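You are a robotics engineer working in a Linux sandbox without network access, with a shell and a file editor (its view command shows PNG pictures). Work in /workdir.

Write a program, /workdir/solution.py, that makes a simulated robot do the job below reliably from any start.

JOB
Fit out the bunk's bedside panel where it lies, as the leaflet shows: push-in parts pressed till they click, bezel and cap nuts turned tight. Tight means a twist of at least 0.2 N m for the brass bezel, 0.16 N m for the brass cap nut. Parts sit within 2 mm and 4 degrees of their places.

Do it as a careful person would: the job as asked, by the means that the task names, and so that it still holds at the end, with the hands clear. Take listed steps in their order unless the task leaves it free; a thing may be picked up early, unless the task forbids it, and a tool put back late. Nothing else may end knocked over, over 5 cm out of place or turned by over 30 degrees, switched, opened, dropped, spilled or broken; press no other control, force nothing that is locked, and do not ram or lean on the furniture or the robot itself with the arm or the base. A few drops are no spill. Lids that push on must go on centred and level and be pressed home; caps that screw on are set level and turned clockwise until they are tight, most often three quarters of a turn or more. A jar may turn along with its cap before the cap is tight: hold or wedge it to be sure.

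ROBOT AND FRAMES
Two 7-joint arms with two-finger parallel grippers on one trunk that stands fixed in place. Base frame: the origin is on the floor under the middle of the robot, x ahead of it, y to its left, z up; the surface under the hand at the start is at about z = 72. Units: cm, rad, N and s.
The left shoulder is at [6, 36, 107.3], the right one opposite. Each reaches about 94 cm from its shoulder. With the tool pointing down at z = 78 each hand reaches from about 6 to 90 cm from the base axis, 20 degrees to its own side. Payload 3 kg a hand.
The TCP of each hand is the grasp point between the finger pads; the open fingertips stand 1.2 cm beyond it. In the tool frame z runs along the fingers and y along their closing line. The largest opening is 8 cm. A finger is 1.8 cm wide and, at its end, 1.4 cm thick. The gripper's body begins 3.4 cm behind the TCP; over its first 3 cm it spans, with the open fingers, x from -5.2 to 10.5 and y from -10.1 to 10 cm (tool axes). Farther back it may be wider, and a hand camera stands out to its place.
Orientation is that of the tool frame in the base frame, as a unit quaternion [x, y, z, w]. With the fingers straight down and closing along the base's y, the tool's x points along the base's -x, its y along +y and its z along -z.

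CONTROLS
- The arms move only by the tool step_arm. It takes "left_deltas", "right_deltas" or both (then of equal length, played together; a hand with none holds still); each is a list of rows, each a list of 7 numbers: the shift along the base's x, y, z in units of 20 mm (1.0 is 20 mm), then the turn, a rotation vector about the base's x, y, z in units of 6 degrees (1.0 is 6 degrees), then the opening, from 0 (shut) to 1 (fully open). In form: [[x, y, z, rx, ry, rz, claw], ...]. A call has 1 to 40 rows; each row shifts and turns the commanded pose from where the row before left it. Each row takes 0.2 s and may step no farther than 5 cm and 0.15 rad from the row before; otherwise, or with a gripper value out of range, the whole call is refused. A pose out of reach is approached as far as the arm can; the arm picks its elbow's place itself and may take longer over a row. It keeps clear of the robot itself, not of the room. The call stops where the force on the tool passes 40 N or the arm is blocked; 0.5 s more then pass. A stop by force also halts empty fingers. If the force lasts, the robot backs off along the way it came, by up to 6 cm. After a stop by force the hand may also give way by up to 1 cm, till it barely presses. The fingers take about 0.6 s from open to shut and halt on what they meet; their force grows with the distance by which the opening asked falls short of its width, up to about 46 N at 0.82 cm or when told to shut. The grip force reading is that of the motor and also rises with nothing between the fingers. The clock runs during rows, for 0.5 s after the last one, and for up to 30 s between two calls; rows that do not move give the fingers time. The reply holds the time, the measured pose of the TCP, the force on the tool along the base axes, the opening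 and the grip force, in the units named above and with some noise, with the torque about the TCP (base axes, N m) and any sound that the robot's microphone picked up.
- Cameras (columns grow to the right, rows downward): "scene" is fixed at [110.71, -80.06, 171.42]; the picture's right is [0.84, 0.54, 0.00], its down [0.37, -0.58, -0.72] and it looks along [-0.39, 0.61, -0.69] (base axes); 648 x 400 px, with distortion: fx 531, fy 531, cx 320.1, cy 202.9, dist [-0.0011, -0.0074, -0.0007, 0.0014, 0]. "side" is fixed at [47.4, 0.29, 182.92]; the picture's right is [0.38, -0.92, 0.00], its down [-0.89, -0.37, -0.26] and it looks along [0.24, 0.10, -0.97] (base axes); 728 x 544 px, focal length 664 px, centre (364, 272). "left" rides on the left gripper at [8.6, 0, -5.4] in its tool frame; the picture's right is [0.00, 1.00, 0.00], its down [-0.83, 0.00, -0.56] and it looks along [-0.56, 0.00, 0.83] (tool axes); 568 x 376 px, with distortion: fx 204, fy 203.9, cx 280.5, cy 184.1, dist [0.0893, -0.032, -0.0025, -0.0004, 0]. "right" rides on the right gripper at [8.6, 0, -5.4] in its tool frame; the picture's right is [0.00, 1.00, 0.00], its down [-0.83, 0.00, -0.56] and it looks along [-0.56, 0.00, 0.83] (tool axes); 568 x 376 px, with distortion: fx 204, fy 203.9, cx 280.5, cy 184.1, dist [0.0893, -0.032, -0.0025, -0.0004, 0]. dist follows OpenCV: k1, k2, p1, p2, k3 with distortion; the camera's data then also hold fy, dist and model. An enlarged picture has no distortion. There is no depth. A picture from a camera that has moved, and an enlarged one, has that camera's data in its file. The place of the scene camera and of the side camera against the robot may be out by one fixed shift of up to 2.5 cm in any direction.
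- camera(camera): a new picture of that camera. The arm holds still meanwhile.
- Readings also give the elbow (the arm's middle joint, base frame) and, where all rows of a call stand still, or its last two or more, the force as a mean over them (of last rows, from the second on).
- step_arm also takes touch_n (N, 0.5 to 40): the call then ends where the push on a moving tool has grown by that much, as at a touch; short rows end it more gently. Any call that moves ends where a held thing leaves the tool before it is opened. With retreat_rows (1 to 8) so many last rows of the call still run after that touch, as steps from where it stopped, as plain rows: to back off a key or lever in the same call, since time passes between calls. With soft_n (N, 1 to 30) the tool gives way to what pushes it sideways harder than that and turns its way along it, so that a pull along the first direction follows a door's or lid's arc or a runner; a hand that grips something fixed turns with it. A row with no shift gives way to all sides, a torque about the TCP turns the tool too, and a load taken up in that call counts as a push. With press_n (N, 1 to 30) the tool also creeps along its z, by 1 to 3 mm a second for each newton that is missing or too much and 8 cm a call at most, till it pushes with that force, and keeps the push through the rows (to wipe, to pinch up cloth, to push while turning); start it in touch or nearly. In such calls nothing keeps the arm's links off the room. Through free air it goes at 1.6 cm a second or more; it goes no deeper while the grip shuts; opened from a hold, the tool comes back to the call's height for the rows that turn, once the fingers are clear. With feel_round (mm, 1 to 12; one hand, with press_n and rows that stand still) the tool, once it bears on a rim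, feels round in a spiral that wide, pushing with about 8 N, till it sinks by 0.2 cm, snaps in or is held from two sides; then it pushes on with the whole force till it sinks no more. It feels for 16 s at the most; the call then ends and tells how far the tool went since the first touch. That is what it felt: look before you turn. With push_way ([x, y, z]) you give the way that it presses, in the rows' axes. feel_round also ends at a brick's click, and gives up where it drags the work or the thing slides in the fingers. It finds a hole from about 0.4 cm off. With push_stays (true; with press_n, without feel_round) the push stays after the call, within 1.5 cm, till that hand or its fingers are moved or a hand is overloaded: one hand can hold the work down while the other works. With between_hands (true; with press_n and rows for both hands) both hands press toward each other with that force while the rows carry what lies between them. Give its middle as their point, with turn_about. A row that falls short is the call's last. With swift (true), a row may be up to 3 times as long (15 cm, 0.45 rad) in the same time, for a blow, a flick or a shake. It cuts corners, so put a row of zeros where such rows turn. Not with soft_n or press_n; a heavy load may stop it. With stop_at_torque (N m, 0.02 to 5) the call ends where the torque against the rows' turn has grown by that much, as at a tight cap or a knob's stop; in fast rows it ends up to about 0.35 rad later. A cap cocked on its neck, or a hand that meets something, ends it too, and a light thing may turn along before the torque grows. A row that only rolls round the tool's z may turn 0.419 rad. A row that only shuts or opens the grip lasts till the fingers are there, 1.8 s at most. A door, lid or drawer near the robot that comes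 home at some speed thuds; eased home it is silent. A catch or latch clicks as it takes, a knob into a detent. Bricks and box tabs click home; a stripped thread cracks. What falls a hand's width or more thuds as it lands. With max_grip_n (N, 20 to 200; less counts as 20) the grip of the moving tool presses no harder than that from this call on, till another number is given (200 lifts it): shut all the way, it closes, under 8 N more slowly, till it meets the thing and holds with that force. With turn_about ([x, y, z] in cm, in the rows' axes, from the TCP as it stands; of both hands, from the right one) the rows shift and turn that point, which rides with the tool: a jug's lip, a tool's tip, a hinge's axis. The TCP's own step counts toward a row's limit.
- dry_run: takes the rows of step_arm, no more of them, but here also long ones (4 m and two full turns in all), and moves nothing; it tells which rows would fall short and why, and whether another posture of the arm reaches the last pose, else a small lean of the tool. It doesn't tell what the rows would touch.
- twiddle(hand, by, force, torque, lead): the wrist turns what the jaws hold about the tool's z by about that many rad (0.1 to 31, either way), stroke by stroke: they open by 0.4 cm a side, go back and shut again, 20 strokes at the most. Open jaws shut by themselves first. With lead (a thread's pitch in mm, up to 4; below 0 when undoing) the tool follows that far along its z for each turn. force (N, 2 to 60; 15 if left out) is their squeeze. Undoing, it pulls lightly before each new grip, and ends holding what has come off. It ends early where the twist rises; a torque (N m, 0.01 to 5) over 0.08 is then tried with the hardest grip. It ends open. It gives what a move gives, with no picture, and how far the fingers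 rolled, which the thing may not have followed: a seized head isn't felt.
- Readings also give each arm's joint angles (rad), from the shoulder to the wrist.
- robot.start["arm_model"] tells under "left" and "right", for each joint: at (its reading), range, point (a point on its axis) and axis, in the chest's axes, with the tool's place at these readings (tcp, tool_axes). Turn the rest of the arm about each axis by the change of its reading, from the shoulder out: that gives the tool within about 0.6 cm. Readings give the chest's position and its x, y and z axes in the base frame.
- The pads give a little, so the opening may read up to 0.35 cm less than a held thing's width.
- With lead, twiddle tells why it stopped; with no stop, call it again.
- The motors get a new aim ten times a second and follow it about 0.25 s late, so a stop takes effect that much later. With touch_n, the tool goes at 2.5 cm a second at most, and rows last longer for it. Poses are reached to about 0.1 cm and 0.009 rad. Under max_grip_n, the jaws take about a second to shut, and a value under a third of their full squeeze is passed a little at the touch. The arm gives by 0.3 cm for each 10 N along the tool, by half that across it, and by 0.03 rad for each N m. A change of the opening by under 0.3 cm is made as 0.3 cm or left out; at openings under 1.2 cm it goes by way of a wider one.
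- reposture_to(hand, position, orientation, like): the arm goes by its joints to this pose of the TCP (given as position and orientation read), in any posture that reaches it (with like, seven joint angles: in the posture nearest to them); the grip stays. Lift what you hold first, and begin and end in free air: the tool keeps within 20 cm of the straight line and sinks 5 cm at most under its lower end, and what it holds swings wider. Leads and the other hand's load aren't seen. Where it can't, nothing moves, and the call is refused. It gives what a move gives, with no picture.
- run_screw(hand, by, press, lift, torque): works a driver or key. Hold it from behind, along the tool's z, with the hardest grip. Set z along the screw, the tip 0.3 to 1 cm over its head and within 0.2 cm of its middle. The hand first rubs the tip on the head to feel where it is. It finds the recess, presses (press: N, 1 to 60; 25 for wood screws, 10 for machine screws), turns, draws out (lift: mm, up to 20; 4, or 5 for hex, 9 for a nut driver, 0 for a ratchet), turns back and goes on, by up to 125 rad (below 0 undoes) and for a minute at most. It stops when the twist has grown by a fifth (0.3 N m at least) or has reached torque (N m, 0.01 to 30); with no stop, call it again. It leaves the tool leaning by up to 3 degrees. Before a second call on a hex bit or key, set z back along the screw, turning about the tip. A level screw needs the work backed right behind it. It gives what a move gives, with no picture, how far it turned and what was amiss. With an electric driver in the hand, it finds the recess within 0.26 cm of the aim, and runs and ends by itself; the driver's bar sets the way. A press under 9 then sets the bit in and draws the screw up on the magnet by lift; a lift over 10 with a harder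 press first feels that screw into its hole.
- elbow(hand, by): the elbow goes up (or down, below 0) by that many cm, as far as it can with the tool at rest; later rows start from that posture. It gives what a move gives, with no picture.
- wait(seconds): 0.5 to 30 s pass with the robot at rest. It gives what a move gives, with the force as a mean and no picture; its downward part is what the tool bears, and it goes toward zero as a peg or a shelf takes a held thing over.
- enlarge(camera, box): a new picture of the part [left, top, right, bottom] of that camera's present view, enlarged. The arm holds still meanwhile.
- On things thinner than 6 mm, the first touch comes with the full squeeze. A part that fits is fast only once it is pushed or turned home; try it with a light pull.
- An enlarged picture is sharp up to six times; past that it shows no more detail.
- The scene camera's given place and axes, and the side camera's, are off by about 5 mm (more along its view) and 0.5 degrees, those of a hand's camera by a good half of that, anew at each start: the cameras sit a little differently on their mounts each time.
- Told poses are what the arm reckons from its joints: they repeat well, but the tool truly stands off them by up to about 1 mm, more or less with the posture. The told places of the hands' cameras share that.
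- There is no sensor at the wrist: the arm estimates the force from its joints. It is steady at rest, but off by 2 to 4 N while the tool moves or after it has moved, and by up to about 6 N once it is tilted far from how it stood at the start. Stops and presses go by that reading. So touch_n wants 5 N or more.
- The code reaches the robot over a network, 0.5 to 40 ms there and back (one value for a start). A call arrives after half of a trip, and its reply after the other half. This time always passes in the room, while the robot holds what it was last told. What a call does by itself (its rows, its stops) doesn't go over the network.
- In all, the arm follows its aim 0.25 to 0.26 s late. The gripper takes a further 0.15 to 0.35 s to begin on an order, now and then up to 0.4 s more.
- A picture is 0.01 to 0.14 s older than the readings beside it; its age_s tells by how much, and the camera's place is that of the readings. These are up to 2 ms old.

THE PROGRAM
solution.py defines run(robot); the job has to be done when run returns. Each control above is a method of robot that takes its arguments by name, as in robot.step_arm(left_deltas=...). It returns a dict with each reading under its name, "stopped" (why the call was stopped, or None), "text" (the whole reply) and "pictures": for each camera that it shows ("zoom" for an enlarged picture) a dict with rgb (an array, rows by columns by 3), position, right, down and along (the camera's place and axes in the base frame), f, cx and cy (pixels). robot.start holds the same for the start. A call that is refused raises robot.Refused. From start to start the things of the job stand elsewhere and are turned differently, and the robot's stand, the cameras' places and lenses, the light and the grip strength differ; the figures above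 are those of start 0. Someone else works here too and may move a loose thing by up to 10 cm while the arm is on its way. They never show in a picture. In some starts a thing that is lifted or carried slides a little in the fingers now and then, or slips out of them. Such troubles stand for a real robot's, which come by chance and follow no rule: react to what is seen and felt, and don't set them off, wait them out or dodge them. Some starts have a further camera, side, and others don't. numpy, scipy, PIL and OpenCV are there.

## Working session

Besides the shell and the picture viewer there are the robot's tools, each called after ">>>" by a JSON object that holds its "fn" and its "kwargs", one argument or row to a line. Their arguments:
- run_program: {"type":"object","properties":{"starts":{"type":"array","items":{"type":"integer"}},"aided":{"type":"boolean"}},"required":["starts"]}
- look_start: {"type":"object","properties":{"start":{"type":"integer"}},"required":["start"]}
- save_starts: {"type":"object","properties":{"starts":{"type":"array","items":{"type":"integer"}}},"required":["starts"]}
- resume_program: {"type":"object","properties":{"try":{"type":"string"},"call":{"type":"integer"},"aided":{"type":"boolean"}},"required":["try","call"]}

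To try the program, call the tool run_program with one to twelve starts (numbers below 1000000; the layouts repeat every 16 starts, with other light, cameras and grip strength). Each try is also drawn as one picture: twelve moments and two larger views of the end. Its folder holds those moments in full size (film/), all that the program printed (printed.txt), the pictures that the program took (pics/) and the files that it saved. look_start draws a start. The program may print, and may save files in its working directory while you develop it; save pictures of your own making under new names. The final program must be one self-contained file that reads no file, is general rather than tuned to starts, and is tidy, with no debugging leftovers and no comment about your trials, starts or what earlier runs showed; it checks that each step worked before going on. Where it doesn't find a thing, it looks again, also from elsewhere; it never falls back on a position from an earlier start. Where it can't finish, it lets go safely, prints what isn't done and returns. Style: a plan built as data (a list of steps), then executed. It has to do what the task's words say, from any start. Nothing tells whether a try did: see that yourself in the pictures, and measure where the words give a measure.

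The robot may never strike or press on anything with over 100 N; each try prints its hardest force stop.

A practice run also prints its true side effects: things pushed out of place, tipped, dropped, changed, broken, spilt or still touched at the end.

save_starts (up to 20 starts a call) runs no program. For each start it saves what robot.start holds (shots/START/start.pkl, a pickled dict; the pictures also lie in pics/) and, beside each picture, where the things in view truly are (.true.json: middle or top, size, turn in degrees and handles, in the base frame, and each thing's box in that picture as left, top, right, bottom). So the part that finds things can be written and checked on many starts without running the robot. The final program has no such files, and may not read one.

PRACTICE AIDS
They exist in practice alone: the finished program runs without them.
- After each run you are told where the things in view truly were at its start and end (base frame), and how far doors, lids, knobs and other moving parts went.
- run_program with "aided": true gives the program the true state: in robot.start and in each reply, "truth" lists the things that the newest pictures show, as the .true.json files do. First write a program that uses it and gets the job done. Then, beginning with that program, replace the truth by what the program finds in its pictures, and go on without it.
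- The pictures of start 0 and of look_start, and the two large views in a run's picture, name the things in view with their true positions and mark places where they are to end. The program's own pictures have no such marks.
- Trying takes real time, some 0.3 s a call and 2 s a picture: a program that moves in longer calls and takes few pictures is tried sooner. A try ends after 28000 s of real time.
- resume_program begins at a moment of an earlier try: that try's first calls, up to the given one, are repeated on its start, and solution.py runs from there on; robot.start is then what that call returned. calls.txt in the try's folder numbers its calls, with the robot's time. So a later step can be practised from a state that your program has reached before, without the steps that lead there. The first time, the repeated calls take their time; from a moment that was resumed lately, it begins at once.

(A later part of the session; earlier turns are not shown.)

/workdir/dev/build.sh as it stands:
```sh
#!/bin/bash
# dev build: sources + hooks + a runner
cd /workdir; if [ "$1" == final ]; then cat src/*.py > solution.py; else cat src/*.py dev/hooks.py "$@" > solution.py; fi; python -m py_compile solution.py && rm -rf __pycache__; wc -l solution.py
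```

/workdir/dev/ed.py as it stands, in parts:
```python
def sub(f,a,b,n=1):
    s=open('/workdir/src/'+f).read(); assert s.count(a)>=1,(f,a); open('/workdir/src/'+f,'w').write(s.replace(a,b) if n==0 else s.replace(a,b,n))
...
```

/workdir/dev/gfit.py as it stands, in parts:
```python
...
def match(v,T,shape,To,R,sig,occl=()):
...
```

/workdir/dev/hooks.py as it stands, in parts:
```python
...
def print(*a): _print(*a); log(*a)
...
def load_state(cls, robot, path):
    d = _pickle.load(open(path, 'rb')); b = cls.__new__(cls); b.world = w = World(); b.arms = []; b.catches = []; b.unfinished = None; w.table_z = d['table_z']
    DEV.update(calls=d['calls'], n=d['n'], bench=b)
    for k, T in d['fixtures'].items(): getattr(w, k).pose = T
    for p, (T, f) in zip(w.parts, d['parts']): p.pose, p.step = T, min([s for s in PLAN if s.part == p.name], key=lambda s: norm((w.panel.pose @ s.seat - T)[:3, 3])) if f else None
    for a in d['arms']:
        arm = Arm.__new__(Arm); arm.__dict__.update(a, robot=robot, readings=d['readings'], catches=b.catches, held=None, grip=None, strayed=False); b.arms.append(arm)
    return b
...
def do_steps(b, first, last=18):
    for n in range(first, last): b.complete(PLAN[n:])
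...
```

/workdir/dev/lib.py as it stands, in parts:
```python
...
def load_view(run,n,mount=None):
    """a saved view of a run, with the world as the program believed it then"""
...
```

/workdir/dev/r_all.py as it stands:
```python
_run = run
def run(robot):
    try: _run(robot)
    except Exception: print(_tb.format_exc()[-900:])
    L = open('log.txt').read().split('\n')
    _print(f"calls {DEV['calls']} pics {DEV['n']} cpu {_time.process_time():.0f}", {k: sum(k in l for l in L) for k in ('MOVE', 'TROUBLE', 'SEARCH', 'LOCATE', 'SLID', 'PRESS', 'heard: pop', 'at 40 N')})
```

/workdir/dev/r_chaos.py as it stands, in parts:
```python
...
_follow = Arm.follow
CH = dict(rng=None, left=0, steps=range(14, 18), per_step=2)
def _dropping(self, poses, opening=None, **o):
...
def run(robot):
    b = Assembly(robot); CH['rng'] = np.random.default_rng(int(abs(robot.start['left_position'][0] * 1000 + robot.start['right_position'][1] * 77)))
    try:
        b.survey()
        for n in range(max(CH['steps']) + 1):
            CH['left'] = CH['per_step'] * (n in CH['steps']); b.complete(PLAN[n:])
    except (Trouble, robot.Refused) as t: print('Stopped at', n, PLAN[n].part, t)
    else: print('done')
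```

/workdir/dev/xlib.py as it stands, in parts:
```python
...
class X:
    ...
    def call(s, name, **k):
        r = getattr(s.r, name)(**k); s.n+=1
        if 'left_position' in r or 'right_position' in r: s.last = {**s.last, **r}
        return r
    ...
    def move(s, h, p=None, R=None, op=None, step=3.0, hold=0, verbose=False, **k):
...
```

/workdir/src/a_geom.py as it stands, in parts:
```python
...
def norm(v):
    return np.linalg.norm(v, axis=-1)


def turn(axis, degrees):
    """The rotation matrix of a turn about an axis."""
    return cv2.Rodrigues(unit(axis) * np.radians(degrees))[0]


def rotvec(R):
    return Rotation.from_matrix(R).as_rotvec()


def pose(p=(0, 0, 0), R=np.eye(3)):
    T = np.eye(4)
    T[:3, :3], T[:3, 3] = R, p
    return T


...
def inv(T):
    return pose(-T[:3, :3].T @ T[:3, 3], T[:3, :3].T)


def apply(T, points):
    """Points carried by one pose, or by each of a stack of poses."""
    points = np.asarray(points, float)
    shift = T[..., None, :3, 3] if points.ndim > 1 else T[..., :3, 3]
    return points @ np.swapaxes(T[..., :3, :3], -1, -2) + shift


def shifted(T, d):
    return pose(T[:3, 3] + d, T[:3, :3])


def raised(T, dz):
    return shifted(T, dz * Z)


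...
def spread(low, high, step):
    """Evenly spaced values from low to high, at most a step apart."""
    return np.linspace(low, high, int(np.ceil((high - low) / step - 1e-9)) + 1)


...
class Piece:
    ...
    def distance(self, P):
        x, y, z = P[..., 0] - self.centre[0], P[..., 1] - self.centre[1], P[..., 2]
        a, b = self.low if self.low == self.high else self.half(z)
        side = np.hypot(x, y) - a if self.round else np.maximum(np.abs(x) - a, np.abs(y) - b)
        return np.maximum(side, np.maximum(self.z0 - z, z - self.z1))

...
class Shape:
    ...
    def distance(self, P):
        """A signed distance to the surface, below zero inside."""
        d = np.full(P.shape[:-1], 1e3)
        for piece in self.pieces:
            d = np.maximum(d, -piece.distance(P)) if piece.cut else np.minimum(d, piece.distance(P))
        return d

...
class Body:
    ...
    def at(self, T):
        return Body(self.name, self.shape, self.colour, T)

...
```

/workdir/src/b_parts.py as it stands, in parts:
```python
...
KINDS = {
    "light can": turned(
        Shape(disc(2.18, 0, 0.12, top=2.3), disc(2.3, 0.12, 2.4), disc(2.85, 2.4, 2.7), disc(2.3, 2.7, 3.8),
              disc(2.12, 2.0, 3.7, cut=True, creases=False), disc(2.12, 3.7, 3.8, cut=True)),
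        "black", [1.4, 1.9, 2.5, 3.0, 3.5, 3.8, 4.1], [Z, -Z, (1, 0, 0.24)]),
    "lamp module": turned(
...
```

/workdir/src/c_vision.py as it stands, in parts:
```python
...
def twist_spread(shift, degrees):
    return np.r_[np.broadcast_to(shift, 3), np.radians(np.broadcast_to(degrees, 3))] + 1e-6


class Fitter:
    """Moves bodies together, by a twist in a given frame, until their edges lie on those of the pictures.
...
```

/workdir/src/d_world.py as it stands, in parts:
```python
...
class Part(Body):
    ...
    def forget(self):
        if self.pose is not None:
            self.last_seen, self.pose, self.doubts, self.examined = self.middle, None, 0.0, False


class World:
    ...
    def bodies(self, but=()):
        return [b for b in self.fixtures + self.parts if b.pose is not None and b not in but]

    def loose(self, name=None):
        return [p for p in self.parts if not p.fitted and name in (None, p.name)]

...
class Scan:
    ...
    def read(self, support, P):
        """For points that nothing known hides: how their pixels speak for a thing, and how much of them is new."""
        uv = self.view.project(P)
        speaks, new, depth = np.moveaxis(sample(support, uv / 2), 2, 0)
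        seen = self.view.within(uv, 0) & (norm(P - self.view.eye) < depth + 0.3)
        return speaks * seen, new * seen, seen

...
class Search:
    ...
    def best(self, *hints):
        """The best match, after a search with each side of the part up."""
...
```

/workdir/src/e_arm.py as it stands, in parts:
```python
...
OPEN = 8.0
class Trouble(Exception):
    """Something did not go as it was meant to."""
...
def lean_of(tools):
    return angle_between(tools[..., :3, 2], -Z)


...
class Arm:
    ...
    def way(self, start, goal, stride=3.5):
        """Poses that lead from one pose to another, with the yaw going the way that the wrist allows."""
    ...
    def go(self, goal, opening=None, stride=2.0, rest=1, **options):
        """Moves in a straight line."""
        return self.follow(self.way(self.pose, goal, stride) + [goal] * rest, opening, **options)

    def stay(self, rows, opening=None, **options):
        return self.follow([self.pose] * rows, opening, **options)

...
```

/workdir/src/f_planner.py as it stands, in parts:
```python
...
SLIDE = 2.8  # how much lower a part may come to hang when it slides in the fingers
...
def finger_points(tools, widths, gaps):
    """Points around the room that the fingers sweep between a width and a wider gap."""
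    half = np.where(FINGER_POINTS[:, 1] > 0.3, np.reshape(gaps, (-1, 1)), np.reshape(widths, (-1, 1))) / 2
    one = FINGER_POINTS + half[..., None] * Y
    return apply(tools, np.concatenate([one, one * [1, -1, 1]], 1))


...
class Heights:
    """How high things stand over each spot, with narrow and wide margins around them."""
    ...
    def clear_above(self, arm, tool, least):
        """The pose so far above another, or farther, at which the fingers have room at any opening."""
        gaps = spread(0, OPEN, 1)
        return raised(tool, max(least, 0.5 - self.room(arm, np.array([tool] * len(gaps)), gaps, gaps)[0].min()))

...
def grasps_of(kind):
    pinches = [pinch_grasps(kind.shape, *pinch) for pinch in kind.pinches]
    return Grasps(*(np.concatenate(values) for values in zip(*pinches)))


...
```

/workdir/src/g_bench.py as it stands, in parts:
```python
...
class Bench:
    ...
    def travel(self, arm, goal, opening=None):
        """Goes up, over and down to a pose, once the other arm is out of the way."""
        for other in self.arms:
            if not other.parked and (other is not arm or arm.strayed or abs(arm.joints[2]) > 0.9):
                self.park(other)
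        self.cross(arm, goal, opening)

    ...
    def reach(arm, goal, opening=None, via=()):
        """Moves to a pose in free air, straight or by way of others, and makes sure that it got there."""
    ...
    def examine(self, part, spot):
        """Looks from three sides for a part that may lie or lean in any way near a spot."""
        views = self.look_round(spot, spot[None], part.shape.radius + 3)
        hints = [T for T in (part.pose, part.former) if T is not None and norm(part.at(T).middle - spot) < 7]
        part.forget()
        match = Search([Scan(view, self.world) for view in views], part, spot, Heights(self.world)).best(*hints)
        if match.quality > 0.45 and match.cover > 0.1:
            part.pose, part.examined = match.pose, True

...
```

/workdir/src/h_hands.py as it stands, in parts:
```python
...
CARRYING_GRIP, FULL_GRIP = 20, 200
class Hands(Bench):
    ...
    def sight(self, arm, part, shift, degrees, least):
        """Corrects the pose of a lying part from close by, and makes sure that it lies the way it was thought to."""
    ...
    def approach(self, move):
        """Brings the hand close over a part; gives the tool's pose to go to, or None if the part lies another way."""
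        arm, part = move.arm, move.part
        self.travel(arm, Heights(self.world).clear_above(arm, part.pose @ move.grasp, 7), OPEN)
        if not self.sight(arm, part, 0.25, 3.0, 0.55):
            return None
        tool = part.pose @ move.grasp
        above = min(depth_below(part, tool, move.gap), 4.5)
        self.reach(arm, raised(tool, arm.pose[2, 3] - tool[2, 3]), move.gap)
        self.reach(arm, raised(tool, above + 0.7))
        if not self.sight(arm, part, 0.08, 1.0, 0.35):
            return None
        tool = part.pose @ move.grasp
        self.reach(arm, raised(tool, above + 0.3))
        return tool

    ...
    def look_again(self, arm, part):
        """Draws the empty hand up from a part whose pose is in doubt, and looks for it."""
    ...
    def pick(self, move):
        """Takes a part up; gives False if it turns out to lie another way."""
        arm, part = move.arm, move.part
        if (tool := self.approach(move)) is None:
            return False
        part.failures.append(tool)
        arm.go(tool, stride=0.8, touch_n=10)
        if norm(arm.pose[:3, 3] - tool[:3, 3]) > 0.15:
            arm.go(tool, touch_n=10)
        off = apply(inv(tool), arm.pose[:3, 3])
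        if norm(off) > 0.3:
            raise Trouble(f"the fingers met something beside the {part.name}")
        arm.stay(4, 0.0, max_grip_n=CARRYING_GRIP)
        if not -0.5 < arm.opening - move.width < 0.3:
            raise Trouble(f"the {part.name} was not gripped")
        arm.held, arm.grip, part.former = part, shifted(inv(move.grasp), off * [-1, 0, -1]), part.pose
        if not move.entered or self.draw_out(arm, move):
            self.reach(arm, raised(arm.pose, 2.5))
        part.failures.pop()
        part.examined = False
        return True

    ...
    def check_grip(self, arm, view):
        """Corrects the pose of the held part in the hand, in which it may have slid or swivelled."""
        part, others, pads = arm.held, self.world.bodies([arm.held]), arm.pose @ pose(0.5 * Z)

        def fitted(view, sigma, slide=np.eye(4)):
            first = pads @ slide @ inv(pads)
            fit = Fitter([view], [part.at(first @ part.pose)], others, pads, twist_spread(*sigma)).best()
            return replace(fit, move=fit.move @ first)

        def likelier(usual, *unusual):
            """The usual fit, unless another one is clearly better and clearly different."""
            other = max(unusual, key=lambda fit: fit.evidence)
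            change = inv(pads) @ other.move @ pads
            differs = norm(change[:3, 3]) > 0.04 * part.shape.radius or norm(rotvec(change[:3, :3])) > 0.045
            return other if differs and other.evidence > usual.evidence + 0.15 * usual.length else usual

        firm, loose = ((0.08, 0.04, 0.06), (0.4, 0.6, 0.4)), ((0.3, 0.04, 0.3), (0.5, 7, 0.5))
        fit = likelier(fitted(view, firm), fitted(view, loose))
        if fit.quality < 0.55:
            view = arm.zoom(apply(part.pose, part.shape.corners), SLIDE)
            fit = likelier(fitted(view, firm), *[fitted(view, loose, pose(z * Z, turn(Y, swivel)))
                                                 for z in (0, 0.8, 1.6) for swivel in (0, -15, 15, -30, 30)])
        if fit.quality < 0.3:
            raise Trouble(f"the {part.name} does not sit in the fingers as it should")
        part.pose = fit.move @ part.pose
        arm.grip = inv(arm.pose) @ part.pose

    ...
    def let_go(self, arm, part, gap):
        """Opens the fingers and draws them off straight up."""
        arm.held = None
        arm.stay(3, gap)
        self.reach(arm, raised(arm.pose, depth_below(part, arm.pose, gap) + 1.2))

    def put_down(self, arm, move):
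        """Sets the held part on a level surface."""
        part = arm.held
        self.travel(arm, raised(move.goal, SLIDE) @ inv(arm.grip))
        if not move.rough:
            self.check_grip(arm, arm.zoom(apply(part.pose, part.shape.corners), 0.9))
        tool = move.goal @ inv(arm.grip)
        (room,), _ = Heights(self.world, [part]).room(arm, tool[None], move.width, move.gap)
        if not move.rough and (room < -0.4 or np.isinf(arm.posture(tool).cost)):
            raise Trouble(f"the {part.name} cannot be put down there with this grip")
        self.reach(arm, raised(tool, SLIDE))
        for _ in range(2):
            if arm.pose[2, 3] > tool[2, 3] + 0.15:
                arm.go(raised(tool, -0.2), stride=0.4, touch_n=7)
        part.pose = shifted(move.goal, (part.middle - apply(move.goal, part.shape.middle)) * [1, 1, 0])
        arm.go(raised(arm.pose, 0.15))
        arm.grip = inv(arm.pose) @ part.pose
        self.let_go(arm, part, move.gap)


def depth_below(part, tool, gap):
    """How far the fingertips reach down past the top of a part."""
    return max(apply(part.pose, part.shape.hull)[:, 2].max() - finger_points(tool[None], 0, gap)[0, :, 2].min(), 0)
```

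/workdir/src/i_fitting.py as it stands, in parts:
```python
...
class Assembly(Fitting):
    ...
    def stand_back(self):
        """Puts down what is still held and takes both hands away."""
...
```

>>> {"fn": "resume_program", "kwargs": {
  "try": "044_start129",
  "call": 583,
  "aided": true
}}

```text
start 129: the program ran to its end; ended at 1213 s after 3 calls; force stops 0; side effects: bed ledge is still touched; picture: runs/045_start129/film.png
truly, at the start (base frame, cm): opal lens middle [58.5, 49.0, 72.6], turned -79.0 degrees; ledge board middle [83.4, 48.5, 74.9], turned -90.0 degrees; book bar middle [55.5, 16.1, 72.5], turned -84.0 degrees; light can middle [61.8, 40.4, 73.9], turned -118.0 degrees; lamp module middle [67.8, 55.6, 73.4], turned 9.0 degrees; brass bezel middle [93.2, 45.5, 73.5], turned 28.0 degrees; mounting frame middle [57.5, -14.7, 73.7], turned 84.0 degrees; rocker insert middle [65.1, -35.4, 72.8], turned 107.0 degrees; charging insert middle [73.0, -19.3, 73.0], turned 87.0 degrees; dimmer insert middle [64.4, -29.3, 73.2], turned -94.0 degrees; switch cover middle [68.6, -9.4, 72.6], turned -122.0 degrees; dimmer knob middle [64.3, -20.4, 72.8], turned 38.0 degrees; left ledge bracket middle [75.9, 53.5, 76.7], turned -90.0 degrees; brass cap nut middle [69.0, -25.6, 72.9], turned -91.0 degrees; right ledge bracket middle [75.9, 43.5, 76.7], turned -90.0 degrees; brass cap nut middle [59.7, -4.9, 72.9], turned -109.0 degrees
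truly, at the end (base frame, cm): opal lens middle [76.9, 27.0, 77.5], turned 49.0 degrees; ledge board middle [63.3, 21.8, 82.9], turned 90.0 degrees; book bar middle [55.5, 16.1, 72.5], turned -84.0 degrees; light can middle [76.9, 27.0, 74.6], turned -120.0 degrees; lamp module middle [76.9, 27.0, 76.2], turned -68.0 degrees; brass bezel middle [76.9, 27.0, 76.9], turned -123.0 degrees; mounting frame middle [77.4, 7.6, 74.2], turned -90.0 degrees; rocker insert middle [77.4, 10.6, 75.4], turned -90.0 degrees; charging insert middle [77.4, 7.8, 75.4], turned -90.0 degrees; dimmer insert middle [77.4, 4.7, 75.9], turned -90.0 degrees; switch cover middle [77.4, 7.6, 75.7], turned -90.0 degrees; dimmer knob middle [77.4, 4.7, 77.6], turned -70.0 degrees; left ledge bracket middle [65.2, 31.6, 78.0], turned -90.0 degrees; brass cap nut middle [69.0, -25.6, 72.9], turned -91.0 degrees; right ledge bracket middle [65.2, 11.6, 78.0], turned -90.0 degrees; brass cap nut middle [59.7, -4.9, 72.9], turned -109.0 degrees
   #572 1213s l wait0 {'seconds': 0.5} -> [63.25 23.97 86.43] y-90.2 t0.1 r-0.2 w0.93 F[-1.1  0.9 -0.9] M[-0.18 -0.13  0.05] 
   TRUE ledge board [63.3, 21.8, 82.9] yaw90.0 tilt0 z[80.4, 85.5]; left ledge bracket [65.2, 31.6, 78.0] yaw-90.0 tilt0 z[73.8, 82.2]; right ledge bracket [65.2, 11.6, 78.0] yaw-90.0 tilt0 z[73.8, 82.2] 
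[63.25 23.97 86.43] y-90.2 t0.1 r-0.2
4.97 times; it has an f, cx and cy of its own
```

```bash
cd /workdir/dev; cat > t_slide.py <<'E'
from lib import *
for n in (144,145):
    v,w=load_view('044_start129',n); part=v.held; others=w.bodies([part]); pads=v.tool@pose(0.5*Z)
    for z in (0,0.8,1.6,2.4):
        row=[]
        for sw in (0,-15,15):
            first=pads@pose(z*Z,turn(Y,sw))@inv(pads)
            f=Fitter([v],[part.at(first@part.pose)],others,pads,twist_spread((0.3,0.04,0.3),(0.5,7,0.5))).best()
            c=inv(pads)@f.move@first@pads
            row.append(f"{c[[0,2],3].round(2)} {np.degrees(rotvec(c[:3,:3]))[1]:5.1f} q{f.quality:.2f} ev{f.evidence:4.0f} L{f.length:4.0f}")
        print(n,z,' | '.join(row))
E
python t_slide.py; grep -n "check_grip" ../src/*.py
```

```text
144 0 [0.44 0.02]  -1.9 q0.37 ev  22 L 764 | [-0.21  0.14] -21.2 q0.34 ev   1 L 648 | [ 0.08 -0.04]  17.5 q0.27 ev -62 L 802
144 0.8 [-0.05  1.02]  -2.1 q0.36 ev  11 L 638 | [-0.1   0.99] -17.4 q0.42 ev  50 L 601 | [0.01 0.87]  13.9 q0.34 ev   3 L 719
144 1.6 [0.18 2.08]   1.5 q0.57 ev 150 L 630 | [-0.3  1.7] -12.2 q0.62 ev 154 L 520 | [-0.01  2.14]   4.4 q0.53 ev 122 L 613
144 2.4 [0.03 2.79]  -0.0 q0.86 ev 323 L 597 | [0.45 2.54]  -4.5 q0.73 ev 225 L 557 | [-0.02  2.8 ]   2.3 q0.68 ev 213 L 603
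145 0 [0.44 0.02]  -2.2 q0.44 ev  62 L 608 | [ 0.38 -0.18]  -4.1 q0.45 ev  67 L 600 | [0.08 0.21]   8.4 q0.32 ev -12 L 615
145 0.8 [-0.01  1.04]  -2.3 q0.38 ev  25 L 511 | [-0.08  0.99] -18.0 q0.48 ev  71 L 481 | [-0.06  0.83]  13.2 q0.38 ev  26 L 576
145 1.6 [0.12 2.04]   0.3 q0.54 ev 108 L 497 | [0.08 1.76] -12.5 q0.57 ev 108 L 447 | [-0.05  1.49]  14.5 q0.34 ev   1 L 515
145 2.4 [0.04 2.73]  -0.2 q0.85 ev 254 L 476 | [0.24 2.53]  -9.8 q0.66 ev 147 L 434 | [-0.12  2.56]   5.9 q0.58 ev 121 L 479
../src/h_hands.py:99:    def check_grip(self, arm, view):
../src/h_hands.py:141:            self.check_grip(arm, view)
../src/h_hands.py:157:            self.check_grip(arm, arm.zoom(apply(part.pose, part.shape.corners), 0.9))
../src/i_fitting.py:285:            self.check_grip(arm, arm.zoom(apply(arm.held.pose, arm.held.shape.corners), 0.9))
```

```bash
cd /workdir; grep -E "^LOCATE ledge|identify.*ledge" runs/044_start129/log.txt | sed 's/  */ /g; s/ledge board//' | cut -c1-170 | head -40; cat dev/t_loc3.py; grep -n -A6 "^def spread" src/a_geom.py
```

```text
LOCATE  views[150, 151, 152] spot[63.32 22.07 79.82] -> [65.01 21.13 78.12] up[0.28 0.96 0.02] x-96 z174 score33.9 cover0.07 q0.69 9.0s
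 identify wood 12 at[69.19 21.43 75.11]:  [67.29 20.18 77.6 ] up[-0. 0. 1.] x-88 z-167 score8.5 cover0.11 q0.33 sight0.84 good=False 1.8s
 identify wood 10 at[63.37 21.88 75.11]:  [63.21 24.2 75.6 ] up[0. 1. 0.] x90 z-0 score10.2 cover0.06 q0.39 sight0.83 good=False 1.4s
LOCATE  views[156, 157, 158] spot[67.64 23.34 76.31] -> [68.38 19.99 77.61] up[ 0.12 -0.34 -0.93] x-93 z-20 score20.6 cover0.34 q0.41 7.7s
LOCATE  views[159, 160, 161] spot[63.05 22.14 76.31] -> [64.87 19.61 78.57] up[ 0.27 -0.96 -0.03] x-96 z-7 score26.9 cover0.02 q0.72 8.1s
 identify wood 76 at[65.9 24.22 75.11]:  [65.47 20.95 75.6 ] up[0. 1. 0.] x-93 z177 score64.8 cover0.40 q0.57 sight0.95 good=True 1.1s
 identify wood 25 at[68.06 20.07 75.11]:  [68.37 22.88 77.61] up[ 0. -0. 1.] x85 z176 score25.8 cover0.51 q0.45 sight0.83 good=True 1.3s
LOCATE  views[167, 168, 169] spot[68.37 22.88 77.61] -> [64.89 20.01 78.37] up[-0.27 0.96 -0.06] x84 z-7 score26.0 cover0.03 q0.78 8.6s
 identify wood 43 at[67.53 23.39 75.11]:  [68.19 22.14 75.61] up[0. 1. 0.] x113 z23 score33.7 cover0.34 q0.16 sight0.85 good=False 1.0s
LOCATE  views[172, 173, 174] spot[65.68 23.25 76.31] -> [64.88 19.45 78.32] up[-0.28 0.94 0.17] x84 z-3 score21.9 cover-0.03 q0.81 8.1s
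 identify wood 73 at[65.92 24.52 75.11]:  [66.05 21.21 75.61] up[0. 1. 0.] x90 z-0 score55.5 cover0.41 q0.31 sight0.93 good=False 1.0s
 identify wood 3 at[62.49 25.15 75.11]:  [63.01 25.2 77.61] up[ 0. -0. 1.] x80 z178 score2.0 cover0.11 q0.27 sight0.34 good=False 0.5s
 identify wood 6 at[66.99 28.86 75.11]:  [67.9 28.43 75.61] up[0. 1. 0.] x-156 z114 score6.2 cover0.11 q0.18 sight0.45 good=False 0.8s
 identify wood 29 at[68.19 20.09 75.11]:  [68.53 23.29 77.61] up[-0. 0. 1.] x-94 z176 score28.9 cover0.51 q0.43 sight0.83 good=True 1.3s
 identify wood 20 at[68.14 22.26 75.11]:  [69.79 19.68 75.61] up[0. 1. 0.] x-96 z174 score24.3 cover0.18 q0.36 sight0.92 good=False 1.0s
 identify wood 42 at[67.57 23.43 75.11]:  [68.42 20.81 75.61] up[ 0. 1. -0.] x-71 z-161 score32.6 cover0.34 q0.12 sight0.88 good=False 1.1s
LOCATE  views[186, 187, 188] spot[65.26 21.91 76.31] -> [64.88 19.4 78.4 ] up[ 0.28 -0.96 -0.01] x-96 z-6 score25.9 cover-0.00 q0.81 8.1s
 identify wood 69 at[65.84 24.62 75.11]:  [66.04 20.79 75.61] up[ 0. 1. -0.] x-90 z180 score65.3 cover0.44 q0.46 sight0.94 good=True 1.0s
LOCATE  views[191, 192, 193] spot[66.04 20.79 75.61] -> [64.96 20.08 78.16] up[-0.28 0.95 0.12] x84 z-4 score30.4 cover0.00 q0.83 9.2s
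 identify wood 14 at[68.81 21.43 75.11]:  [69.3 18.07 77.61] up[-0. 0. 1.] x-90 z-169 score7.7 cover0.10 q0.34 sight0.78 good=False 1.8s
 identify wood 11 at[63.08 21.89 75.11]:  [62.13 22.63 84.76] up[ 1. 0. -0.] x-139 z133 score6.9 cover0.21 q0.14 sight0.67 good=False 1.4s
LOCATE  views[197, 198, 199] spot[67.61 22.77 76.31] -> [65.19 23.04 78.29] up[-0.15 0.99 0.06] x84 z-5 score19.0 cover0.04 q0.61 8.0s
LOCATE  views[200, 201, 202] spot[62.91 21.96 76.31] -> [64.97 20.21 78.24] up[-0.28 0.96 -0.02] x84 z-6 score35.3 cover0.02 q0.81 8.8s
 identify wood 84 at[65.88 24.12 75.11]:  [65.83 20.77 75.61] up[-0. 1. -0.] x-92 z178 score68.3 cover0.45 q0.45 sight0.94 good=True 1.0s
 identify wood 83 at[65.95 24.92 75.11]:  [65.83 20.81 75.61] up[-0. 1. -0.] x-92 z178 score75.8 cover0.47 q0.41 sight0.96 good=True 1.1s
LOCATE  views[208, 209, 210] spot[65.83 20.81 75.61] -> [65.11 22.92 78.6 ] up[ 0.12 0.99 -0.11] x-95 z176 score16.4 cover0.04 q0.54 9.1s
 identify wood 14 at[68.84 21.44 75.11]:  [69.32 20.96 77.61] up[-0. 0. 1.] x-90 z-167 score9.8 cover0.12 q0.34 sight0.86 good=False 1.4s
 identify wood 11 at[63.1 21.79 75.11]:  [61.67 22.81 84.76] up[1. 0. 0.] x120 z-51 score9.9 cover0.24 q0.18 sight0.68 good=False 1.8s
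LOCATE  views[214, 215, 216] spot[68.04 22.73 76.31] -> [68.15 20.13 77.99] up[-0. 0.21 0.98] x-93 z178 score19.6 cover0.38 q0.36 8.4s
LOCATE  views[217, 218, 219] spot[62.95 21.76 76.31] -> [65.16 22.38 77.51] up[ 0.26 -0.96 0.13] x-96 z-4 score27.1 cover0.04 q0.74 8.5s
 identify wood 82 at[65.93 24.17 75.11]:  [65.78 21.16 75.6 ] up[0. 1. 0.] x88 z-2 score64.4 cover0.42 q0.45 sight0.95 good=True 1.2s
 identify wood 26 at[68.02 20.69 75.11]:  [68.61 21.04 75.61] up[ 0. 1. -0.] x-67 z-157 score13.4 cover0.16 q0.18 sight0.98 good=False 1.2s
 identify wood 5 at[62.48 25.11 75.11]:  [62.87 24.71 77.61] up[ 0. -0. 1.] x81 z175 score3.2 cover0.12 q0.31 sight0.43 good=False 0.6s
 identify wood 3 at[62.83 27.29 75.11]:  [63.54 27.08 75.61] up[ 0. 1. -0.] x90 z-0 score3.9 cover0.06 q0.41 sight0.33 good=False 0.8s
 identify wood 31 at[68.19 23.27 75.11]:  [67.42 19.91 77.6 ] up[ 0. -0. 1.] x91 z-158 score24.7 cover0.31 q0.35 sight0.90 good=False 1.5s
LOCATE  views[230, 231, 232] spot[65.82 22.78 76.31] -> [65.18 22.54 77.52] up[-0.27 -0.96 -0.11] x84 z176 score23.7 cover0.04 q0.70 8.6s
 identify wood 85 at[65.84 24.04 75.11]:  [65.76 19.79 75.6 ] up[0. 1. 0.] x88 z-2 score65.8 cover0.46 q0.43 sight0.92 good=True 1.1s
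LOCATE  views[235, 236, 237] spot[65.76 19.79 75.6 ] -> [65.16 22.39 77.62] up[-0.27 -0.96 -0.1 ] x84 z176 score20.2 cover0.02 q0.70 9.1s
 identify wood 14 at[68.86 21.46 75.11]:  [69.35 20.03 77.62] up[ 0. -0. 1.] x90 z-171 score9.4 cover0.11 q0.33 sight0.86 good=False 1.5s
 identify wood 11 at[63.11 21.76 75.11]:  [61.62 19.58 77.61] up[-0. 0. 1.] x86 z15 score8.8 cover0.14 q0.39 sight0.78 good=False 2.0s
from lib import *
import re
# replay every LOCATE of some runs
for run in sys.argv[1:]:
    run,_,pick=run.partition(':'); rows=re.findall(r"LOCATE (.*) views(\[.*?\]) spot\[(.*?)\] -> (.*) \S+s",open(f'/workdir/runs/{run}/log.txt').read())
    for i in map(int,pick.split(',')) if pick else range(len(rows)):
        name,ns,spot,old=rows[i]; vs=[load_view(run,n) for n in eval(ns)]; w=vs[-1][1]; spot=np.array(spot.split(),float)
        p=min(w.loose(name),key=lambda p:-1 if p.pose is None else norm(p.middle-spot)); p.pose=None
        t=time.time(); m=Search([Scan(v,w) for v,_ in vs],p,spot,Heights(w)).best()
        print(run[2:],name[-9:],np.round(apply(m.pose,p.shape.middle),1),np.round(m.pose[2,:3],1),f'score{m.score:.0f} c{m.cover:.2f} q{m.quality:.2f} {time.time()-t:.0f}s | was',re.search('score.*',old)[0],flush=True)
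96:def spread(low, high, step):
97-    """Evenly spaced values from low to high, at most a step apart."""
98-    return np.linspace(low, high, int(np.ceil((high - low) / step - 1e-9)) + 1)
99-
100-
101-def fractions(length, spacing, least=1):
102-    n = max(least, int(length / spacing + 0.437))
```

```bash
cd /workdir/dev; cat > /tmp/e1.py <<'E'
from ed import *
sub('h_hands.py', "for z in (0, 0.8, 1.6) for swivel in (0, -15, 15, -30, 30)])", "for z in spread(0, SLIDE, 0.8) for swivel in (0, -15, 15, -30, 30)])")
sub('g_bench.py', """        if match.quality > 0.45 and match.cover > 0.1:
""", """        camouflaged = part.colour == "wood" and match.quality > 0.65  # on the panel only its edges show
        if match.quality > 0.45 and match.cover > (-0.1 if camouflaged else 0.1):
""")
sub('h_hands.py', """        \"\"\"Brings the hand close over a part; gives the tool's pose to go to, or None if the part lies another way.\"\"\"
        arm, part = move.arm, move.part
        self.travel(arm, Heights(self.world).clear_above(arm, part.pose @ move.grasp, 7), OPEN)
        if not self.sight(arm, part, 0.25, 3.0, 0.55):
            return None
        tool = part.pose @ move.grasp
""", """        \"\"\"Brings the hand close over a part; gives the pose to go down to, or None if the part lies another way.\"\"\"
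        arm, part = move.arm, move.part
        entry = inv(part.pose) @ way_in(part, part.pose @ move.grasp, move.gap) if move.width else move.grasp
        self.travel(arm, Heights(self.world).clear_above(arm, part.pose @ entry, 7), OPEN)
        if not self.sight(arm, part, 0.25, 3.0, 0.55):
            return None
        tool = part.pose @ entry
""")
sub('h_hands.py', """        tool = part.pose @ move.grasp
        self.reach(arm, raised(tool, above + 0.3))
""", """        tool = part.pose @ entry
        self.reach(arm, raised(tool, above + 0.3))
""")
sub('h_hands.py', """        if (tool := self.approach(move)) is None:
            return False
        part.failures.append(tool)
        arm.go(tool, stride=0.8, touch_n=10)
        if norm(arm.pose[:3, 3] - tool[:3, 3]) > 0.15:
            arm.go(tool, touch_n=10)
        off = apply(inv(tool), arm.pose[:3, 3])
        if norm(off) > 0.3:
            raise Trouble(f"the fingers met something beside the {part.name}")
        arm.stay(4, 0.0, max_grip_n=CARRYING_GRIP)
""", """        if (entry := self.approach(move)) is None:
            return False
        tool = part.pose @ move.grasp
        part.failures.append(tool)
        for goal in (entry, tool):
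            for _ in range(2):
                if norm(arm.pose[:3, 3] - goal[:3, 3]) > 0.15:
                    arm.go(goal, stride=0.8, touch_n=10)
            if norm(arm.pose[:3, 3] - goal[:3, 3]) > 0.3:
                raise Trouble(f"the fingers met something beside the {part.name}")
        off = apply(inv(tool), arm.pose[:3, 3])
        arm.stay(4, 0.0, max_grip_n=CARRYING_GRIP)
""")
sub('h_hands.py', """        \"\"\"Opens the fingers and draws them off straight up.\"\"\"
        arm.held = None
        arm.stay(3, gap)
""", """        \"\"\"Opens the fingers and draws them off.\"\"\"
        arm.held = None
        arm.stay(3, gap)
        if not np.allclose(behind := way_in(part, arm.pose, gap), arm.pose):
            self.reach(arm, behind)
""")
sub('h_hands.py', """        part.pose = shifted(move.goal, (part.middle - apply(move.goal, part.shape.middle)) * [1, 1, 0])
        arm.go(raised(arm.pose, 0.15))
        arm.grip = inv(arm.pose) @ part.pose
        self.let_go(arm, part, move.gap)

""", """        arm.go(raised(arm.pose, 0.15))
        part.pose = shifted(move.goal, (part.middle - apply(move.goal, part.shape.middle)) * [1, 1, 0])
        self.let_go(arm, part, move.gap)


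def way_in(part, tool, gap):
    \"\"\"The nearest pose, at a grasp or behind it, that the fingers reach from straight above without meeting the part.\"\"\"
    for back in spread(0, 3, 0.3):
        behind = tool @ pose(-back * Z)
        fingers = finger_points(behind[None], gap, gap) + spread(0, 4, 0.2)[:, None, None] * Z
        if part.shape.distance(apply(inv(part.pose), fingers)).min() > (0.15 if back else -0.1):
            return behind
    return tool

""")
E
python /tmp/e1.py 2>&1 || PYTHONPATH=. python /tmp/e1.py; cat ed.py; grep -n -B2 -A16 "def distance" ../src/a_geom.py | head -70
```

```text
Traceback (most recent call last):
  File "/tmp/e1.py", line 1, in <module>
    from ed import *
ModuleNotFoundError: No module named 'ed'
def sub(f,a,b,n=1):
    s=open('/workdir/src/'+f).read(); assert s.count(a)>=1,(f,a); open('/workdir/src/'+f,'w').write(s.replace(a,b) if n==0 else s.replace(a,b,n))
def span(f,a,b,new):
    """replace from the start of a up to the start of b (or the end)"""
    s=open('/workdir/src/'+f).read(); i=s.index(a); j=len(s) if b is None else s.index(b,i+1); open('/workdir/src/'+f,'w').write(s[:i]+new+s[j:])
127-        return [a + (b - a) * t for a, b in zip(self.low, self.high)]
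128-
129:    def distance(self, P):
130-        x, y, z = P[..., 0] - self.centre[0], P[..., 1] - self.centre[1], P[..., 2]
131-        a, b = self.low if self.low == self.high else self.half(z)
132-        side = np.hypot(x, y) - a if self.round else np.maximum(np.abs(x) - a, np.abs(y) - b)
133-        return np.maximum(side, np.maximum(self.z0 - z, z - self.z1))
134-
135-    def span(self, origin, ray):
136-        """Where rays enter the piece and where they leave it."""
137-        x, y, z = (origin - [*self.centre, self.z0]).T
138-        dx, dy, dz = ray.T
139-        height = self.z1 - self.z0
140-        slopes = [(b - a) / height for a, b in zip(self.low, self.high)]
141-        walls = [(-dz, z), (dz, height - z)]
142-        enter, leave = np.full(len(ray), -1e9), np.full(len(ray), 1e9)
143-        if self.round:
144-            r, dr = self.low[0] + slopes[0] * z, slopes[0] * dz
145-            a, b, c = dx * dx + dy * dy - dr * dr + 1e-14, x * dx + y * dy - r * dr, x * x + y * y - r * r
--
227-        return np.vstack([P for p in self.pieces if not p.cut for P, _ in p.edges(0.5)])
228-
229:    def distance(self, P):
230-        """A signed distance to the surface, below zero inside."""
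231-        d = np.full(P.shape[:-1], 1e3)
232-        for piece in self.pieces:
233-            d = np.maximum(d, -piece.distance(P)) if piece.cut else np.minimum(d, piece.distance(P))
234-        return d
235-
236-    def outline(self, eye):
237-        """Points of all creases and limbs for an eye in the shape's frame, hidden or not."""
238-        limbs = [e for p in self.pieces if p.round and not p.cut for e in p.limbs(eye, self.spacing)]
239-        limbs = [(p, d) for p, d in limbs if np.abs(self.distance(p)).max() < 0.01]
240-        return [np.vstack(part) for part in zip(self.creases, *limbs)]
241-
242-    def cast(self, origin, ray):
243-        """How far unit rays go until they meet the shape."""
244-        origin = np.broadcast_to(origin, ray.shape)
245-        to_middle = self.middle - origin
```

```bash
cd /workdir/dev; cat > t_wayin.py <<'E'
from lib import *
for name,k in KINDS.items():
    g=grasps_of(k); out=[]
    for rest in k.rests:
        p=Part(name,k.shape,k.colour,rest,kind=k); tools=rest@g.tools
        ok=np.flatnonzero((lean_of(tools)<61)&(abs(tools[:,2,1])<0.55))[::3]
        backs=[norm((way_in(p,tools[i],g.gaps[i])-tools[i])[:3,3]) for i in ok]
        out.append(f"{sum(b>0 for b in backs)}/{len(ok)}"+(f"(max{max(backs):.1f})" if any(backs) else ''))
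    print(name,out)
E
python t_wayin.py; git -C /workdir status 2>/dev/null | head -1; sed -n '/def pick/,/return True/p' ../src/h_hands.py
```

```text
light can ['0/55', '0/25', '0/47']
lamp module ['0/61', '0/54', '0/83']
opal lens ['0/62', '0/62', '0/80']
brass bezel ['0/32', '0/32', '0/34']
dimmer knob ['0/57', '0/56', '0/76']
brass cap nut ['0/55', '0/57', '0/72']
peg ['0/74', '0/54']
rocker insert ['0/174', '0/300', '0/248', '0/170']
charging insert ['0/291', '0/300', '0/251', '0/291']
dimmer insert ['0/150', '0/300']
mounting frame ['0/93', '0/47', '2/4(max1.8)', '2/4(max1.8)', '0/40', '0/40']
switch cover ['0/103', '0/87', '0/54', '0/54']
left ledge bracket ['0/48', '0/40', '0/40', '0/4', '0/8']
right ledge bracket ['0/48', '0/40', '0/40', '0/4', '0/8']
ledge board ['0/31', '0/37', '0/39']
book bar ['0/120', '0/19']
    def pick(self, move):
        """Takes a part up; gives False if it turns out to lie another way."""
        arm, part = move.arm, move.part
        if (entry := self.approach(move)) is None:
            return False
        tool = part.pose @ move.grasp
        part.failures.append(tool)
        for goal in (entry, tool):
            for _ in range(2):
                if norm(arm.pose[:3, 3] - goal[:3, 3]) > 0.15:
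                    arm.go(goal, stride=0.8, touch_n=10)
            if norm(arm.pose[:3, 3] - goal[:3, 3]) > 0.3:
                raise Trouble(f"the fingers met something beside the {part.name}")
        off = apply(inv(tool), arm.pose[:3, 3])
        arm.stay(4, 0.0, max_grip_n=CARRYING_GRIP)
        if not -0.5 < arm.opening - move.width < 0.3:
            raise Trouble(f"the {part.name} was not gripped")
        arm.held, arm.grip, part.former = part, shifted(inv(move.grasp), off * [-1, 0, -1]), part.pose
        if not move.entered or self.draw_out(arm, move):
            self.reach(arm, raised(arm.pose, 2.5))
        part.failures.pop()
        part.examined = False
        return True
```

```bash
cd /workdir; cat > dev/mk.sh <<'E'
#!/bin/bash
# mk.sh run state first last arm 'part' x y z : resume runner with one part lost near a spot
cat > /workdir/dev/r_tmp.py <<P
def run(robot):
    b = load_state(Assembly, robot, '/workdir/runs/$1/s$2.state'); w = b.world
    arm = b.arms[$5]; arm.call('wait', seconds=0.5); arm.parked = False; b.arms[1 - $5].parked = True
    part = w.loose('$6')[0]; part.forget(); part.last_seen = np.array([$7, $8, $9])
    b.look_again(arm, part)
    do_steps(b, $3, $4); b.stand_back()
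P
/workdir/dev/build.sh dev/r_tmp.py dev/r_all.py
E
chmod +x dev/mk.sh; dev/mk.sh 044_start131 0 0 1 1 'mounting frame' 70.5 -24.5 77
```

```text
2488 solution.py
```

>>> {"fn": "resume_program", "kwargs": {
  "try": "044_start131",
  "call": 104
}}

```text
start 131: the program ran to its end; ended at 313 s after 58 calls; force stops 0; side effects: none; picture: runs/046_start131/film.png
truly, at the start (base frame, cm): opal lens middle [56.2, 27.2, 72.6], turned 78.0 degrees; ledge board middle [83.4, 23.5, 74.9], turned -90.0 degrees; book bar middle [54.8, -14.4, 72.5], turned 79.0 degrees; light can middle [57.8, 15.5, 73.9], turned -173.0 degrees; lamp module middle [66.1, 30.7, 73.4], turned -17.0 degrees; brass bezel middle [67.3, 22.8, 73.5], turned -81.0 degrees; mounting frame middle [65.9, -60.9, 73.7], turned -1.0 degrees; rocker insert middle [92.7, -45.9, 72.8], turned -9.0 degrees; charging insert middle [85.2, -48.8, 73.0], turned -100.0 degrees; dimmer insert middle [88.2, -35.2, 73.2], turned -159.0 degrees; switch cover middle [63.3, -36.9, 72.6], turned -87.0 degrees; dimmer knob middle [87.5, -43.2, 72.8], turned -88.0 degrees; left ledge bracket middle [75.9, 28.5, 76.7], turned -90.0 degrees; brass cap nut middle [59.3, -49.0, 72.9], turned -91.0 degrees; right ledge bracket middle [75.9, 18.5, 76.7], turned -90.0 degrees; brass cap nut middle [54.3, -33.8, 72.9], turned 109.0 degrees
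truly, at the end (base frame, cm): opal lens middle [56.2, 27.2, 72.6], turned 78.0 degrees; ledge board middle [83.4, 23.5, 74.9], turned -90.0 degrees; book bar middle [54.8, -14.4, 72.5], turned 79.0 degrees; light can middle [57.8, 15.5, 73.9], turned -173.0 degrees; lamp module middle [66.1, 30.7, 73.4], turned -17.0 degrees; brass bezel middle [67.3, 22.8, 73.5], turned -81.0 degrees; mounting frame middle [77.4, -17.6, 74.2], turned -90.0 degrees; rocker insert middle [92.7, -45.9, 72.8], turned -9.0 degrees; charging insert middle [85.2, -48.8, 73.0], turned -100.0 degrees; dimmer insert middle [88.2, -35.2, 73.2], turned -159.0 degrees; switch cover middle [63.3, -36.9, 72.6], turned -87.0 degrees; dimmer knob middle [87.5, -43.2, 72.8], turned -88.0 degrees; left ledge bracket middle [75.9, 28.5, 76.7], turned -90.0 degrees; brass cap nut middle [59.3, -49.0, 72.9], turned -91.0 degrees; right ledge bracket middle [75.9, 18.5, 76.7], turned -90.0 degrees; brass cap nut middle [54.3, -33.8, 72.9], turned 109.0 degrees
calls 122 pics 53 cpu 22 {'MOVE': 2, 'TROUBLE': 0, 'SEARCH': 0, 'LOCATE': 1, 'SLID': 0, 'PRESS': 0, 'heard: pop': 0, 'at 40 N': 0}
```

```bash
cd /workdir; dev/mk.sh 044_start129 12 12 13 0 'ledge board' 63.3 22 79.8
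```

```text
2488 solution.py
```

>>> {"fn": "resume_program", "kwargs": {
  "try": "044_start129",
  "call": 612
}}

```text
start 129: the program ran to its end; ended at 1386 s after 67 calls; force stops 0; side effects: none; picture: runs/047_start129/film.png
truly, at the start (base frame, cm): opal lens middle [58.5, 49.0, 72.6], turned -79.0 degrees; ledge board middle [83.4, 48.5, 74.9], turned -90.0 degrees; book bar middle [55.5, 16.1, 72.5], turned -84.0 degrees; light can middle [61.8, 40.4, 73.9], turned -118.0 degrees; lamp module middle [67.8, 55.6, 73.4], turned 9.0 degrees; brass bezel middle [93.2, 45.5, 73.5], turned 28.0 degrees; mounting frame middle [57.5, -14.7, 73.7], turned 84.0 degrees; rocker insert middle [65.1, -35.4, 72.8], turned 107.0 degrees; charging insert middle [73.0, -19.3, 73.0], turned 87.0 degrees; dimmer insert middle [64.4, -29.3, 73.2], turned -94.0 degrees; switch cover middle [68.6, -9.4, 72.6], turned -122.0 degrees; dimmer knob middle [64.3, -20.4, 72.8], turned 38.0 degrees; left ledge bracket middle [75.9, 53.5, 76.7], turned -90.0 degrees; brass cap nut middle [69.0, -25.6, 72.9], turned -91.0 degrees; right ledge bracket middle [75.9, 43.5, 76.7], turned -90.0 degrees; brass cap nut middle [59.7, -4.9, 72.9], turned -109.0 degrees
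truly, at the end (base frame, cm): opal lens middle [76.9, 27.0, 77.5], turned 49.0 degrees; ledge board middle [63.2, 21.7, 77.6], turned 90.0 degrees; book bar middle [55.5, 16.1, 72.5], turned -84.0 degrees; light can middle [76.9, 27.0, 74.6], turned -120.0 degrees; brass bezel middle [76.9, 27.0, 76.9], turned -123.0 degrees; rocker insert middle [77.4, 10.6, 75.4], turned -90.0 degrees; charging insert middle [77.4, 7.8, 75.4], turned -90.0 degrees; dimmer insert middle [77.4, 4.7, 75.9], turned -90.0 degrees; switch cover middle [77.4, 7.6, 75.7], turned -90.0 degrees; dimmer knob middle [77.4, 4.7, 77.6], turned -70.0 degrees; left ledge bracket middle [65.2, 31.6, 78.0], turned -90.0 degrees; brass cap nut middle [69.0, -25.6, 72.9], turned -91.0 degrees; right ledge bracket middle [65.2, 11.6, 78.0], turned -90.0 degrees; brass cap nut middle [59.7, -4.9, 72.9], turned -109.0 degrees; turned peg middle [87.7, -19.7, 73.0], turned -103.0 degrees; turned peg middle [91.3, -8.9, 73.0], turned -165.0 degrees
calls 638 pics 158 cpu 25 {'MOVE': 2, 'TROUBLE': 0, 'SEARCH': 1, 'LOCATE': 1, 'SLID': 0, 'PRESS': 0, 'heard: pop': 0, 'at 40 N': 0}
```

```bash
cd /workdir; grep -nE "TROUBLE|^MOVE|SLID|SEARCH|LOCATE|FITTED" runs/047_start129/log.txt | sed 's/  */ /g' | cut -c1-190 | head -40
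```

```text
10:SEARCH ledge board
23:LOCATE ledge board views[148, 149, 150] spot[68.36 21.92 76.31] -> [64.91 20.01 78.24] up[-0.28 0.96 -0.02] x84 z-6 score34.0 cover0.06 q0.84 7.6s
25:MOVE ledge board l g[0. 0.9 2.5] w5.00 | [64.96 20.26 79.1 ] y84.2 t-46.0 r1.0 -> put [58.78 45.9 81.61] y-150.1 t60.0 r-0.0 cost 21.6
50:MOVE ledge board l g[0. 0. 4.3] w1.00 | [57.06 46.99 81.61] y-60.1 t60.0 r0.0 -> SEAT [63.21 21.44 79.41] y89.9 t-30.0 r-0.0 cost 11.4
95:FITTED True
```

```bash
cd /workdir; python - <<'E'
s=open('dev/r_chaos.py').read()
s=s.replace("steps=range(14, 18), per_step=2)","steps=range(0, 14), per_step={10: 1, 11: 1, 12: 2, 13: 1})")
s=s.replace("CH['left'] = CH['per_step'] * (n in CH['steps']);","CH['left'] = CH['per_step'].get(n, int(CH['rng'].random() < 0.35));")
open('dev/r_chaos.py','w').write(s)
E
dev/build.sh dev/r_chaos.py dev/r_all.py
```

```text
2504 solution.py
```

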